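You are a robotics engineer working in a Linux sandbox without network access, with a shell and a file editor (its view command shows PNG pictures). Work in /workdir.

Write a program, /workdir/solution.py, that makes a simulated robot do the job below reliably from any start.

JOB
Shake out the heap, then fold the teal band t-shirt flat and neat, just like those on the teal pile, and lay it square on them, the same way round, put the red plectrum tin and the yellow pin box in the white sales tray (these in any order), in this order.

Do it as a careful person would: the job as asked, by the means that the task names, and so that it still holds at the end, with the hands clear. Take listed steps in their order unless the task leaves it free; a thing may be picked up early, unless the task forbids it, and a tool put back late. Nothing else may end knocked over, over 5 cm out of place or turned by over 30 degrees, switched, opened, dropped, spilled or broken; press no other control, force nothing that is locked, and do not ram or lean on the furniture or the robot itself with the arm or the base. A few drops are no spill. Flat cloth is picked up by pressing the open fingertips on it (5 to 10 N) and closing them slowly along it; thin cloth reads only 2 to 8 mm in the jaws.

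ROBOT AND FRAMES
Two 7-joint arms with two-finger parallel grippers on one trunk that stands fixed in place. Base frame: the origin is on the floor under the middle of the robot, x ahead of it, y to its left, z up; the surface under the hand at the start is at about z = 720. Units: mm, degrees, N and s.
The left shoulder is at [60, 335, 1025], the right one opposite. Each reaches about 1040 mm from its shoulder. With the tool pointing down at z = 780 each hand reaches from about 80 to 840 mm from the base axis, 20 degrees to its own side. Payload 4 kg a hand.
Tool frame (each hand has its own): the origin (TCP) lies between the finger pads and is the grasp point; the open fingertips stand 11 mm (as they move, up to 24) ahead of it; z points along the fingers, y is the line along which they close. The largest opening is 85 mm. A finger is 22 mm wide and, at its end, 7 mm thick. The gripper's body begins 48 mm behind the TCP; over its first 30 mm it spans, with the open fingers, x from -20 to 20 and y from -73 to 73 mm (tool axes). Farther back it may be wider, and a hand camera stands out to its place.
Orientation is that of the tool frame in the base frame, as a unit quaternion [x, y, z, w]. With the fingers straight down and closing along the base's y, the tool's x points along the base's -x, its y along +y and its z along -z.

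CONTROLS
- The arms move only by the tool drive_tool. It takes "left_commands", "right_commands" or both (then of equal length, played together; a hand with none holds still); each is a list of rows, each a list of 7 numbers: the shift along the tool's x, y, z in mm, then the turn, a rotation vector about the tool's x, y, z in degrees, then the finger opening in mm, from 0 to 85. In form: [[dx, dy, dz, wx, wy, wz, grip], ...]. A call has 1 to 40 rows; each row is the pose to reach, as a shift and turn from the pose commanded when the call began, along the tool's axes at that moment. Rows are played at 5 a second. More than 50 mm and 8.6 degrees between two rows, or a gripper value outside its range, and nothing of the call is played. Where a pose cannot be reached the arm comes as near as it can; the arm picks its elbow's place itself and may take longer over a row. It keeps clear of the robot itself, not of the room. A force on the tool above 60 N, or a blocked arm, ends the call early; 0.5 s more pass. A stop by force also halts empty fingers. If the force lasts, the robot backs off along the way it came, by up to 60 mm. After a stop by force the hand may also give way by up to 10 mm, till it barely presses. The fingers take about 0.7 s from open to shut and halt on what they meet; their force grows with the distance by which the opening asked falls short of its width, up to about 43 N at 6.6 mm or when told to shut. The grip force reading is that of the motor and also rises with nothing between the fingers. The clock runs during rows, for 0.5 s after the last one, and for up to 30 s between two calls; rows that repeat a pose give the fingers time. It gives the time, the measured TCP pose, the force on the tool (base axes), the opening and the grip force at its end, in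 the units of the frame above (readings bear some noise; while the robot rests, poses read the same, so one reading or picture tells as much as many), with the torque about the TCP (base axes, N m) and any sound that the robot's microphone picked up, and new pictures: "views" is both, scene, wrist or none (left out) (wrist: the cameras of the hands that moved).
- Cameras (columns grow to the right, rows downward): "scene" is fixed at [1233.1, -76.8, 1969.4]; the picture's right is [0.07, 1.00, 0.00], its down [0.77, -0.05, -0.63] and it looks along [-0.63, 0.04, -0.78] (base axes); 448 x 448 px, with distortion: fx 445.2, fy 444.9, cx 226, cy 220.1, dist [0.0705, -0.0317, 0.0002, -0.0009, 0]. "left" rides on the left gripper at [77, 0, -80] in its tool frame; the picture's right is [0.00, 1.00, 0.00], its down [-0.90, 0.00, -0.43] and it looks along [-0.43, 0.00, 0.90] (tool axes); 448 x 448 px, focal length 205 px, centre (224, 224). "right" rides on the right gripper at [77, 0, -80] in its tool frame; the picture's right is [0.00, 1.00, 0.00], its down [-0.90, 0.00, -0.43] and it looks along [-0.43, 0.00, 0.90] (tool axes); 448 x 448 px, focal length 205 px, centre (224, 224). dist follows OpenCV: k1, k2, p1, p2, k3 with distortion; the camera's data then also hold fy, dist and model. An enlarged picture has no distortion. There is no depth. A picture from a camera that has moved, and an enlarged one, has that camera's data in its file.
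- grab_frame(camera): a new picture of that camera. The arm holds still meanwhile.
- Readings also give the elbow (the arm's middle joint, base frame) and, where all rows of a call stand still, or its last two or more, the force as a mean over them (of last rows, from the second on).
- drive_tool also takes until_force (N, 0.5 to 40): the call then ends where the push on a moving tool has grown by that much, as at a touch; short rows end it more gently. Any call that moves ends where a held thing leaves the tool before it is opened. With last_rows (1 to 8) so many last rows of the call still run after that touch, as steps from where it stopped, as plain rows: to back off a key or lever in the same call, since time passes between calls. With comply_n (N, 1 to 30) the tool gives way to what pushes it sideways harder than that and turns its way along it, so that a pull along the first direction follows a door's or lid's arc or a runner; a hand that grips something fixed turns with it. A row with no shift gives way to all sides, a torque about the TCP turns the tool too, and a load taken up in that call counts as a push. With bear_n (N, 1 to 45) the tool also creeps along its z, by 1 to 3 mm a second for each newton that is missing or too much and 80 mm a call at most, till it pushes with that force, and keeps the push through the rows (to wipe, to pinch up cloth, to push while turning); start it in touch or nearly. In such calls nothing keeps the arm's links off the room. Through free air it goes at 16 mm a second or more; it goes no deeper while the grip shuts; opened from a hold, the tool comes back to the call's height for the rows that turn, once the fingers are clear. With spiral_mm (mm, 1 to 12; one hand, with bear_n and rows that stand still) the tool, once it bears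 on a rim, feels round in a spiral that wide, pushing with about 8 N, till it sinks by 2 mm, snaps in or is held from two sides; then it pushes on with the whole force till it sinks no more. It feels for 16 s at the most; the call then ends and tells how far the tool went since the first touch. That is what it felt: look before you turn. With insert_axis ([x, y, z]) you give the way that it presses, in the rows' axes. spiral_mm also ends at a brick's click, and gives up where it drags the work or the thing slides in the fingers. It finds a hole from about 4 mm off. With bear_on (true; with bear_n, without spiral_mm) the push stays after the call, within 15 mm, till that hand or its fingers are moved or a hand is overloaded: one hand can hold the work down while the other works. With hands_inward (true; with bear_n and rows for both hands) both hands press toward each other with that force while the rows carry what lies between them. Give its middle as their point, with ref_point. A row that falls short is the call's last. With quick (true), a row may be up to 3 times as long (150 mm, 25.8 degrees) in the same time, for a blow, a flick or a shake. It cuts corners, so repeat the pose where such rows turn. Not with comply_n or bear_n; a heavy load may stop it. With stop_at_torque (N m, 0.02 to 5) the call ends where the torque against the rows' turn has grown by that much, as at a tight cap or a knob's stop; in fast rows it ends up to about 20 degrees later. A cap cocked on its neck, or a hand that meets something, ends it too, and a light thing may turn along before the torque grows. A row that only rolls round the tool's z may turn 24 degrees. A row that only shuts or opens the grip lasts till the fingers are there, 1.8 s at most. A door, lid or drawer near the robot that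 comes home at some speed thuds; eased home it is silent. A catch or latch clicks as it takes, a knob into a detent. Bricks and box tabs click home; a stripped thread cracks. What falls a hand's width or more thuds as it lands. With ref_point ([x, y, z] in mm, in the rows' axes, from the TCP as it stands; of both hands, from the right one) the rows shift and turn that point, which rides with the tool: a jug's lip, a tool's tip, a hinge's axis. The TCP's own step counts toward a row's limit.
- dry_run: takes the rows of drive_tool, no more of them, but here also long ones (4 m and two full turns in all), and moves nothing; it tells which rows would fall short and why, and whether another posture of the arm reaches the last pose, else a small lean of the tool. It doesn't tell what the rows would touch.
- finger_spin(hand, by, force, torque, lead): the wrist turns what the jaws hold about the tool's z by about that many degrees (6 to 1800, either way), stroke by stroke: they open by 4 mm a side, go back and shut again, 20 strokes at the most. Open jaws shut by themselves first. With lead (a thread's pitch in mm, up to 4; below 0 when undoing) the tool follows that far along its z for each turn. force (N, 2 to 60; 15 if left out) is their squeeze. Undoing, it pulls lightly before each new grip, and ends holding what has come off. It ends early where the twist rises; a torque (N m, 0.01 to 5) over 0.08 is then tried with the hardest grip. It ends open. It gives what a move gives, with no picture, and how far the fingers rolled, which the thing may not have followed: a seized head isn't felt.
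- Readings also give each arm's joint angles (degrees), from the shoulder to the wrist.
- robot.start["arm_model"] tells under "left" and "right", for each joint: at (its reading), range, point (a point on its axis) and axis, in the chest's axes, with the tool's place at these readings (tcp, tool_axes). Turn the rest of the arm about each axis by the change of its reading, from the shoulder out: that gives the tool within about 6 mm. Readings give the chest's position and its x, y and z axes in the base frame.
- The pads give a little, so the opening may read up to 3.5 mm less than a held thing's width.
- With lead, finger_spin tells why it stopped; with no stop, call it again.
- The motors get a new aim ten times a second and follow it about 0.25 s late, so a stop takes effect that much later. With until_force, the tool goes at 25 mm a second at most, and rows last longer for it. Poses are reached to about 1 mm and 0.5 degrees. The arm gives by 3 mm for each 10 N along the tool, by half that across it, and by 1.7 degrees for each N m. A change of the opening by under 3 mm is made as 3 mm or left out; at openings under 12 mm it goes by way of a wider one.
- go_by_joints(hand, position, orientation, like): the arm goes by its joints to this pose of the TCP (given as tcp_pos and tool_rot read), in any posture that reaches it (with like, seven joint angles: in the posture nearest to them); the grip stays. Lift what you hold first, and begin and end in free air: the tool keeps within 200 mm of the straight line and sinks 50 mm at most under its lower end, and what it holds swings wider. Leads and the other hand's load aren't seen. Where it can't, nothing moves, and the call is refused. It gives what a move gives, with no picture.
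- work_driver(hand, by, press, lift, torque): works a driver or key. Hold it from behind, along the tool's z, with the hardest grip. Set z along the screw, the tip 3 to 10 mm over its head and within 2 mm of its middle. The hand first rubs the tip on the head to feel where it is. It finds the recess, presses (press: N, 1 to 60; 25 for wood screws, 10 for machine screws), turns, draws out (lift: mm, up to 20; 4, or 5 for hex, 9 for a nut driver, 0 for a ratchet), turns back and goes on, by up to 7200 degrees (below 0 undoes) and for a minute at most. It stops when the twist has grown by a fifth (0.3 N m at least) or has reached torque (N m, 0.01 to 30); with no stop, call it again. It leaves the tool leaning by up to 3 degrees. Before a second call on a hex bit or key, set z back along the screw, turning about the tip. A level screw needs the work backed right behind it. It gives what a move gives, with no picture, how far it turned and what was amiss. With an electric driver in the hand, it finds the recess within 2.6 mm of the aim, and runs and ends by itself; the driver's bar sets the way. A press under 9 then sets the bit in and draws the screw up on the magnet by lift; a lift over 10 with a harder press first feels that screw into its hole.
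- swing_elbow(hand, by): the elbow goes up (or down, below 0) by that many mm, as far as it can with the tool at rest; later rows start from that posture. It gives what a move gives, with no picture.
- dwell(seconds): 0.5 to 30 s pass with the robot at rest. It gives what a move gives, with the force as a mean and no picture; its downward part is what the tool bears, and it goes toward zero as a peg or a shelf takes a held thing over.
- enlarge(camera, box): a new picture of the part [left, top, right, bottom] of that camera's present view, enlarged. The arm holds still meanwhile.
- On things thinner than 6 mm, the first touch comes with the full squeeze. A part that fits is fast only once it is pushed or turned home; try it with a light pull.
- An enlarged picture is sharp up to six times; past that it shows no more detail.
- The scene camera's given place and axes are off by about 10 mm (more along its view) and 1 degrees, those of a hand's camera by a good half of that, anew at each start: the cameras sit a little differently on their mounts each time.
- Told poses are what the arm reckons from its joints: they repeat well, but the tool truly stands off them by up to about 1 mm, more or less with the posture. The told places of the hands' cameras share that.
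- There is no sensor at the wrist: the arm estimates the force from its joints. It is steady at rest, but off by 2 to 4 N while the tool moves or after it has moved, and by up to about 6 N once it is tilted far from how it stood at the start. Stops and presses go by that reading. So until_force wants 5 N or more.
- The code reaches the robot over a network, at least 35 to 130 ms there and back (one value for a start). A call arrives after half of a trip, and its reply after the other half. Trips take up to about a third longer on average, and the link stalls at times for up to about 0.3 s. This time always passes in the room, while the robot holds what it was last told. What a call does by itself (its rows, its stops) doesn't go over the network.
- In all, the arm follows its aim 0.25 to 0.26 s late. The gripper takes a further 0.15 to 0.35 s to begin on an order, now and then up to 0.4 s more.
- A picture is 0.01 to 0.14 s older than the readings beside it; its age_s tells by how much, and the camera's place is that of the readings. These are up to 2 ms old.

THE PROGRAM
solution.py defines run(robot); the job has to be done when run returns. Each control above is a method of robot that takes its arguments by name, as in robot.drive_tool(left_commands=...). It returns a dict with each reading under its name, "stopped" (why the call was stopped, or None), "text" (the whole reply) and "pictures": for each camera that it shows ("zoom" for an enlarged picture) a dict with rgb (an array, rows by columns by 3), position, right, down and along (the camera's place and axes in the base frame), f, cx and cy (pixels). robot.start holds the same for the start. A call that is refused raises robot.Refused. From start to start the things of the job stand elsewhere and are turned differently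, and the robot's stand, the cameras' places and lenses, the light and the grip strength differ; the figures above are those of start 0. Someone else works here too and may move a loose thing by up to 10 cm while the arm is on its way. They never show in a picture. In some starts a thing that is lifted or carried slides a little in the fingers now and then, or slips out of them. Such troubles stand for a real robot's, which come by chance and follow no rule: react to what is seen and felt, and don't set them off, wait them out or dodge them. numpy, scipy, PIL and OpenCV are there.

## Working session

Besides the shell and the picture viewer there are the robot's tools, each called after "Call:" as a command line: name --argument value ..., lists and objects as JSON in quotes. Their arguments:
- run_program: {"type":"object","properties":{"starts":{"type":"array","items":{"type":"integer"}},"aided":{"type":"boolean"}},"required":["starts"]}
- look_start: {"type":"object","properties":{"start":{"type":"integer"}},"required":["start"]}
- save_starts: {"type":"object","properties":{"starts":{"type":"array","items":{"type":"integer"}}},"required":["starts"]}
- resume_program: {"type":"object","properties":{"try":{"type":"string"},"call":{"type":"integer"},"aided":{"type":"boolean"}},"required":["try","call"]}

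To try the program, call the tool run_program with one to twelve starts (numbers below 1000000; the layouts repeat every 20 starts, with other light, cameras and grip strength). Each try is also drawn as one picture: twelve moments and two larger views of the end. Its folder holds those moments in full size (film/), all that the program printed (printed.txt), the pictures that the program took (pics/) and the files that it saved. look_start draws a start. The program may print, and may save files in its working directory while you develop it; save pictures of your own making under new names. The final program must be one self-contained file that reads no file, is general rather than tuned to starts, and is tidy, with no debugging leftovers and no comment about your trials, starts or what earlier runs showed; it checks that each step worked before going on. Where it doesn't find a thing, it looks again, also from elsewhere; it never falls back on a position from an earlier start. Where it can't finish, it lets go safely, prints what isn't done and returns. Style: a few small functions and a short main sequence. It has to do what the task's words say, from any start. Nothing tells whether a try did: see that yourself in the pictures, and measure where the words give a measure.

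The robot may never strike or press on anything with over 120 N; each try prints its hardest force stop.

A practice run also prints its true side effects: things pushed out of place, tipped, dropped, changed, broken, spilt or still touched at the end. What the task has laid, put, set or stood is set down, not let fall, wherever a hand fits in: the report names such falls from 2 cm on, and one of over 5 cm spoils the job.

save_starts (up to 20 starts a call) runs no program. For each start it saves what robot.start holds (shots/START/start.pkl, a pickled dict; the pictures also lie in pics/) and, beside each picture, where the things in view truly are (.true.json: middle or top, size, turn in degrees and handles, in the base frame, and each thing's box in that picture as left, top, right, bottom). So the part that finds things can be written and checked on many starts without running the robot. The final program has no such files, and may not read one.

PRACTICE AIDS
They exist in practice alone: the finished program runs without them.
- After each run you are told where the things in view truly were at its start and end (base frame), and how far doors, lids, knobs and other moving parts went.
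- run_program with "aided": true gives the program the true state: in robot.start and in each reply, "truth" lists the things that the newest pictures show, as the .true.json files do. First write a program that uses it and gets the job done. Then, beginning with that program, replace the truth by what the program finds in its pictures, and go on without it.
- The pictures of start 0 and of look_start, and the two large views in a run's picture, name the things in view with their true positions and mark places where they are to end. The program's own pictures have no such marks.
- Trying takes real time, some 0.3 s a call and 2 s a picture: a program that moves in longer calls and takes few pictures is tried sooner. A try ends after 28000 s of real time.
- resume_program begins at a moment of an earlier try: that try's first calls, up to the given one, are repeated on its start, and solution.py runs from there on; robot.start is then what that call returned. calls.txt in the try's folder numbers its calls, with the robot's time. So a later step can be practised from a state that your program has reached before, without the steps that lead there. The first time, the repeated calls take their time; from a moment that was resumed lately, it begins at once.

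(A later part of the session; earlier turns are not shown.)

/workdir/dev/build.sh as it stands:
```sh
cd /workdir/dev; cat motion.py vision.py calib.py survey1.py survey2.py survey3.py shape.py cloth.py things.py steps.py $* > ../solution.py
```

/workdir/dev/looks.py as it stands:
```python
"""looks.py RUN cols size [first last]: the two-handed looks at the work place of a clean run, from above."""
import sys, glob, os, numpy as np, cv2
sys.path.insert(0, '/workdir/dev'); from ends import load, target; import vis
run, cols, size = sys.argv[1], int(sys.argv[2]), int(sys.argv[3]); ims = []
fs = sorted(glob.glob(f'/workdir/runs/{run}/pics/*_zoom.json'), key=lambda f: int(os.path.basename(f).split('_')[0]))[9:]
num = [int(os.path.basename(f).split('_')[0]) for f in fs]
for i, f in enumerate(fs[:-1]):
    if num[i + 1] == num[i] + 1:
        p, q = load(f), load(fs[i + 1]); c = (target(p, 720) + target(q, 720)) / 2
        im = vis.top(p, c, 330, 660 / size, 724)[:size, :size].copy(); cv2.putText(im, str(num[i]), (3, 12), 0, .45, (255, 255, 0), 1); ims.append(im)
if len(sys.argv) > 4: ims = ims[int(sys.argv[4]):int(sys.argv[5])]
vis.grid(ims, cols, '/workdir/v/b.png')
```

Call:
run_program --starts '[116,136,156]' --aided true

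```text
start 116: the program ran to its end; ended at 720 s after 336 calls; force stops 0; side effects: kt tee is still touched; picture: runs/051_start116/film.png
truly, at the start (base frame, mm): teal band t-shirt middle [641.0, -167.0, 751.0], its own corners (two of the hem, then the upper outer ends) [[592.0, -214.0, 722.0], [633.0, -171.0, 722.0], [732.0, -216.0, 721.0], [551.0, -148.0, 721.0]], the middle of its top edge [722.0, -106.0, 722.0], 20% lying open; red plectrum tin middle [33.0, -784.0, 758.0], turned -126.0 degrees; tray top [-22.0, -872.0, 752.0], turned -126.0 degrees; yellow pin box middle [75.0, -730.0, 759.0], turned -126.0 degrees; blue lead plug middle [649.0, -440.0, 727.0], turned 137.0 degrees; blue lead plug middle [698.0, -490.0, 727.0], turned -46.0 degrees
truly, at the end (base frame, mm): teal band t-shirt middle [496.0, -353.0, 737.0], its own corners (two of the hem, then the upper outer ends) [[451.0, -282.0, 759.0], [669.0, -184.0, 750.0], [478.0, -339.0, 721.0], [462.0, -419.0, 721.0]], the middle of its top edge [428.0, -531.0, 721.0], 39% lying open; red plectrum tin middle [33.0, -784.0, 758.0], turned -126.0 degrees; tray top [-22.0, -872.0, 752.0], turned -126.0 degrees; yellow pin box middle [75.0, -730.0, 759.0], turned -126.0 degrees; blue jack lead middle [782.0, -358.0, 724.0]; blue lead plug middle [649.0, -440.0, 727.0], turned 137.0 degrees; blue lead plug middle [698.0, -490.0, 727.0], turned -46.0 degrees; red lead plug middle [755.0, -546.0, 727.0], turned -46.0 degrees; red jack lead middle [884.0, -461.0, 724.0]; red lead plug middle [797.0, -589.0, 727.0], turned 137.0 degrees
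truly, parts that move: badge press plunger slides from 0 (shut) to 31 (open) mm: -0 at the start, -0 to -0 on the way, -0 at the end; badge die slide slides from 0 (shut) to 100 (open) mm: 0 at the start, 0 to 0 on the way, 0 at the end; tester test button slides from 0 (shut) to 3 (open) mm: -0 at the start, -0 to -0 on the way, -0 at the end
   shake_out done at 91.1 [ 363. -347.  854.]
   lay_flat done at 141.5 [ 419. -361. 1070.]
The folded shirt measures 231 x 190 mm, those on the pile 212 x 184 mm.
   untidiness 0.84
   trouble: the folded shirt is not like those on the pile run/run/shirt_onto_pile/fold/_loud
The shirt has to be begun again, as the folded shirt is not like those on the pile.
   return_board done at 255.2 [ 511.  453. 1097.]
   take_side done at 267.4 [ 420. -484.  729.]
   shake_out done at 335.8 [ 511.  454. 1098.]
   take_far_tip done at 347.1 [ 484. -432.  729.]
   take_far_tip done at 373.6 [ 432. -442.  731.]
   take_far_tip done at 399.9 [ 436. -584.  731.]
   trouble: the shirt would not lie flat on its print run/run/shirt_onto_pile/wrapped/lay_flat/_loud
The shirt has to be begun again, as the shirt would not lie flat on its print.
   return_board done at 424.8 [ 514.  452. 1099.]
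   take_side done at 436.3 [ 541. -432.  731.]
   trouble: a hand stopped 96 mm short run/run/shirt_onto_pile/wrapped/shake_out/string_out/pinch_tips/pinch/move/arrive/_loud
The shirt has to be begun again, as a hand stopped 96 mm short.
   return_board done at 459.2 [ 510.  455. 1098.]
   take_side done at 471.0 [ 665. -183.  727.]
   trouble: a hand stopped 103 mm short run/run/shirt_onto_pile/wrapped/shake_out/string_out/pinch_tips/pinch/move/arrive/_loud
The shirt has to be begun again, as a hand stopped 103 mm short.
   return_board done at 496.5 [ 511.  453. 1096.]
   take_side done at 513.8 [ 665. -180.  727.]
   trouble: a hand stopped 90 mm short run/run/shirt_onto_pile/wrapped/shake_out/string_out/pinch_tips/pinch/move/arrive/_loud
The shirt has to be begun again, as a hand stopped 90 mm short.
   return_board done at 538.7 [ 511.  454. 1098.]
   take_side done at 561.2 [ 666. -185.  726.]
   shake_out done at 628.1 [ 515.  454. 1100.]
   take_far_tip done at 639.0 [ 354. -337.  724.]
   trouble: the left hand does not reach the cloth run/run/shirt_onto_pile/wrapped/lay_flat/lay_from_hem/pinch_pose/_loud
The shirt has to be begun again, as the left hand does not reach the cloth.
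   return_board done at 659.6 [ 514.  453. 1098.]
   take_side done at 677.3 [ 385. -383.  726.]
cut off by the test's time bound

start 136: the program ran to its end; ended at 721 s after 324 calls; force stops 0; side effects: none; picture: runs/051_start136/film.png
truly, at the start (base frame, mm): teal band t-shirt middle [641.0, -167.0, 751.0], its own corners (two of the hem, then the upper outer ends) [[592.0, -214.0, 722.0], [633.0, -171.0, 722.0], [732.0, -217.0, 721.0], [550.0, -148.0, 721.0]], the middle of its top edge [722.0, -106.0, 722.0], 20% lying open; red plectrum tin middle [33.0, -784.0, 758.0], turned -126.0 degrees; tray top [-22.0, -872.0, 752.0], turned -126.0 degrees; yellow pin box middle [75.0, -730.0, 759.0], turned -126.0 degrees; folded teal t-shirt middle [146.0, -918.0, 800.0], turned -126.0 degrees; white sales tray middle [-22.0, -872.0, 756.0], turned -126.0 degrees; folded teal t-shirt middle [158.0, -914.0, 779.0], turned -124.0 degrees; black merch board middle [110.0, -891.0, 734.0], turned -126.0 degrees; folded teal t-shirt middle [150.0, -916.0, 758.0], turned -127.0 degrees
truly, at the end (base frame, mm): teal band t-shirt middle [130.0, -890.0, 824.0], its own corners (two of the hem, then the upper outer ends) [[209.0, -877.0, 827.0], [137.0, -953.0, 820.0], [74.0, -966.0, 811.0], [192.0, -823.0, 819.0]], the middle of its top edge [223.0, -971.0, 816.0], 31% lying open; red plectrum tin middle [30.0, -767.0, 758.0], turned -123.0 degrees; tray top [-21.0, -837.0, 752.0], turned -126.0 degrees; yellow pin box middle [69.0, -722.0, 759.0], turned -124.0 degrees; folded teal t-shirt middle [132.0, -904.0, 800.0], turned -134.0 degrees; folded teal t-shirt middle [144.0, -903.0, 779.0], turned -133.0 degrees; folded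 teal t-shirt middle [141.0, -902.0, 758.0], turned -134.0 degrees; black merch board middle [111.0, -864.0, 734.0], turned -130.0 degrees; white sales tray middle [-21.0, -837.0, 756.0], turned -126.0 degrees
truly, parts that move: badge press plunger slides from 0 (shut) to 31 (open) mm: -0 at the start, -0 to -0 on the way, -0 at the end; badge die slide slides from 0 (shut) to 100 (open) mm: 0 at the start, 0 to 0 on the way, 0 at the end
   shake_out done at 94.5 [ 348. -342.  854.]
   lay_flat done at 142.8 [ 402. -355. 1089.]
The folded shirt measures 232 x 198 mm, those on the pile 214 x 185 mm.
   untidiness 0.81
   trouble: the folded shirt is not like those on the pile run/run/shirt_onto_pile/fold/_loud
The shirt has to be begun again, as the folded shirt is not like those on the pile.
   return_board done at 251.8 [ 513.  453. 1095.]
   take_side done at 264.3 [ 336. -465.  731.]
   shake_out done at 327.2 [ 515.  453. 1100.]
   take_side done at 341.1 [ 379. -329.  721.]
   shake_out done at 394.4 [ 358. -322.  855.]
   take_far_tip done at 403.2 [ 361. -325.  725.]
   lay_flat done at 462.0 [ 406. -352. 1091.]
The folded shirt measures 225 x 195 mm, those on the pile 214 x 185 mm.
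   untidiness 0.68
   trouble: the shirt does not lie square on the pile run/run/shirt_onto_pile/wrapped/stack/_loud
The shirt has to be begun again, as the shirt does not lie square on the pile.
cut off by the test's time bound

start 156: the program ran to its end; ended at 722 s after 353 calls; force stops 0; side effects: none; picture: runs/051_start156/film.png
truly, at the start (base frame, mm): teal band t-shirt middle [641.0, -167.0, 751.0], its own corners (two of the hem, then the upper outer ends) [[592.0, -214.0, 722.0], [633.0, -171.0, 722.0], [732.0, -217.0, 721.0], [550.0, -148.0, 721.0]], the middle of its top edge [722.0, -106.0, 722.0], 20% lying open; red plectrum tin middle [33.0, -784.0, 758.0], turned -126.0 degrees; tray top [-22.0, -872.0, 752.0], turned -126.0 degrees; yellow pin box middle [75.0, -730.0, 759.0], turned -126.0 degrees; blue lead plug middle [648.0, -441.0, 727.0], turned 137.0 degrees; blue lead plug middle [698.0, -490.0, 727.0], turned -46.0 degrees
truly, at the end (base frame, mm): teal band t-shirt middle [433.0, -554.0, 729.0], its own corners (two of the hem, then the upper outer ends) [[578.0, -618.0, 738.0], [571.0, -691.0, 738.0], [362.0, -483.0, 737.0], [440.0, -421.0, 721.0]], the middle of its top edge [267.0, -448.0, 722.0], 61% lying open; red plectrum tin middle [33.0, -784.0, 758.0], turned -126.0 degrees; tray top [-22.0, -872.0, 752.0], turned -126.0 degrees; yellow pin box middle [75.0, -730.0, 759.0], turned -126.0 degrees; blue lead plug middle [648.0, -441.0, 727.0], turned 137.0 degrees; folded teal t-shirt middle [146.0, -918.0, 800.0], turned -126.0 degrees; folded teal t-shirt middle [158.0, -914.0, 779.0], turned -124.0 degrees; folded teal t-shirt middle [150.0, -916.0, 758.0], turned -127.0 degrees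; blue lead plug middle [698.0, -490.0, 727.0], turned -46.0 degrees; black merch board middle [110.0, -891.0, 734.0], turned -126.0 degrees
truly, parts that move: badge die slide slides from 0 (shut) to 100 (open) mm: 0 at the start, 0 to 0 on the way, 0 at the end; tester test button slides from 0 (shut) to 3 (open) mm: -0 at the start, -0 to -0 on the way, -0 at the end; instrument bench third drawer slides from 0 (shut) to 360 (open) mm: 0 at the start, 0 to 0 on the way, 0 at the end
   shake_out done at 91.9 [ 359. -343.  852.]
   lay_flat done at 140.9 [ 421. -371. 1030.]
The folded shirt measures 231 x 199 mm, those on the pile 215 x 187 mm.
   untidiness 0.39
   trouble: the folded shirt is not like those on the pile run/run/shirt_onto_pile/fold/_loud
The shirt has to be begun again, as the folded shirt is not like those on the pile.
   return_board done at 251.2 [ 515.  454. 1096.]
   take_side done at 263.7 [ 415. -490.  729.]
   shake_out done at 326.6 [ 514.  454. 1097.]
   take_far_tip done at 337.7 [ 422. -541.  731.]
   take_far_tip done at 360.9 [ 329. -354.  724.]
   take_far_tip done at 384.9 [ 336. -376.  722.]
   trouble: the shirt would not lie flat on its print run/run/shirt_onto_pile/wrapped/lay_flat/_loud
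The shirt has to be begun again, as the shirt would not lie flat on its print.
   return_board done at 408.5 [ 515.  452. 1097.]
   take_side done at 419.2 [ 349. -329.  722.]
   trouble: a hand stopped 70 mm short run/run/shirt_onto_pile/wrapped/shake_out/string_out/pinch_tips/pinch/move/arrive/_loud
The shirt has to be begun again, as a hand stopped 70 mm short.
   return_board done at 447.0 [ 516.  453. 1094.]
   take_side done at 458.2 [ 642. -157.  724.]
   shake_out done at 523.3 [ 511.  454. 1101.]
   take_far_tip done at 533.3 [ 328. -349.  726.]
   take_far_tip done at 556.5 [ 575. -531.  732.]
   take_far_tip done at 580.9 [ 377. -315.  724.]
   lay_flat done at 641.6 [ 421. -371. 1032.]
cut off by the test's time bound
```

```bash
cd /workdir && cp dev/old/solution_050.py solution.py && cmp solution.py runs/050_start116/solution.py && echo "tallied version restored for now"; python dev/looks.py 051_start116 6 300; cp v/b.png v/b116.png; python dev/looks.py 051_start156 6 300; cp v/b.png v/b156.png; python dev/meas2.py 051_start136
```

```text
tallied version restored for now
051_start136 size [230. 215.] pile [216. 185.] edges near/far/right/left [-7. 10. -5. 28.] turn 3 fill 0.98 out 10
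```

View /workdir/runs/051_start136/film.png

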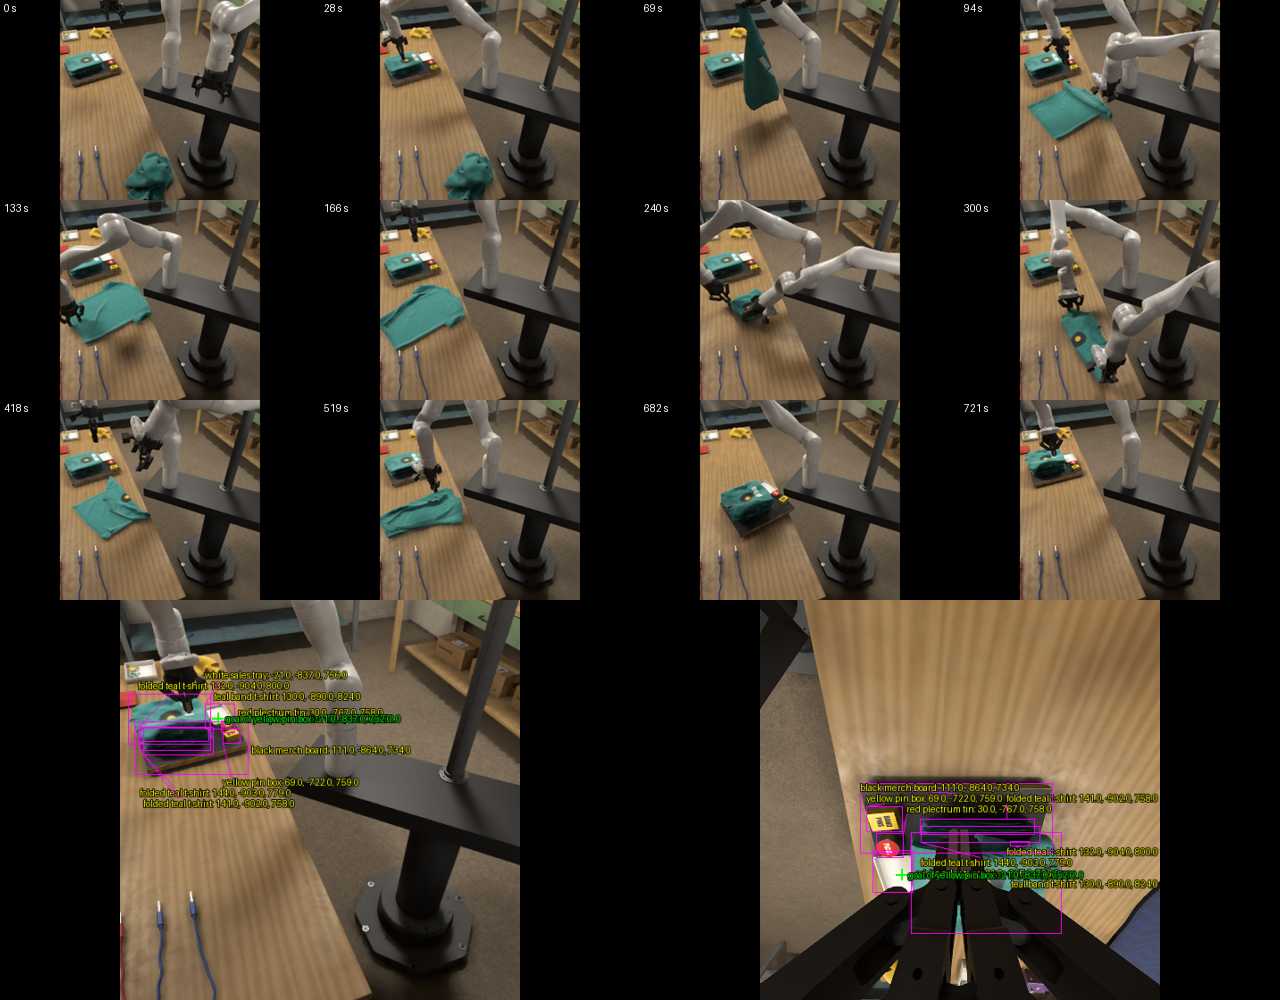

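```bash
cd /workdir && sh dev/build.sh && cmp solution.py dev/old/cand_051.py && diff runs/050_start116/solution.py solution.py; python -m py_compile solution.py && grep -cE "truth|aided|open\(|traceback|_Late" solution.py; timeout 200 python dev/dry.py 2>&1 | grep -E "done t|TROUBLE|Traceback|Error"; tail -14 solution.py
```

```text
864c864
<     take_side(job, -1)
---
>     take_side(job, 1 if job.far_hand else -1)
0
0 done t 201 work [404. -24.] 0 None depth 30.0 shift [0. 0.]
1 done t 232 work [549.   3.] 0 None depth 30.0 shift [-31. 177.]
2 done t 231 work [494.  13.] 0 None depth 30.0 shift [-27. 137.]
3 done t 201 work [404.  67.] 0 None depth 30.0 shift [0. 0.]
5 done t 236 work [595.  14.] 0 None depth 30.0 shift [-65. 200.]
7 done t 199 work [315. 100.] 0 None depth 30.0 shift [0. 0.]
9 done t 235 work [ 351. -265.] 0 None depth 75.0 shift [-50. 141.]
13 done t 229 work [601.  -8.] 0 None depth 30.0 shift [-41. 113.]
15 done t 200 work [350. 101.] 0 None depth 30.0 shift [0. 0.]
16 done t 296 work [ 220. -504.] 20 right depth 45.0 shift [251. 361.]
18 done t 202 work [341. 186.] 0 None depth 120.0 shift [0. 0.]
19 done t 233 work [556. -34.] 0 None depth 30.0 shift [-58. 160.]

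def run(robot):
    try:
        job = Job(Arms(robot))
    except Trouble as trouble:
        print(f"Nothing is done: {trouble}.")
        return
    for step in (shirt_onto_pile, return_board, fill_tray):
        try:
            step(job)
        except Trouble as trouble:
            print(f"Not done: {trouble}.")
            set_down(job)
    job.withdraw()
```

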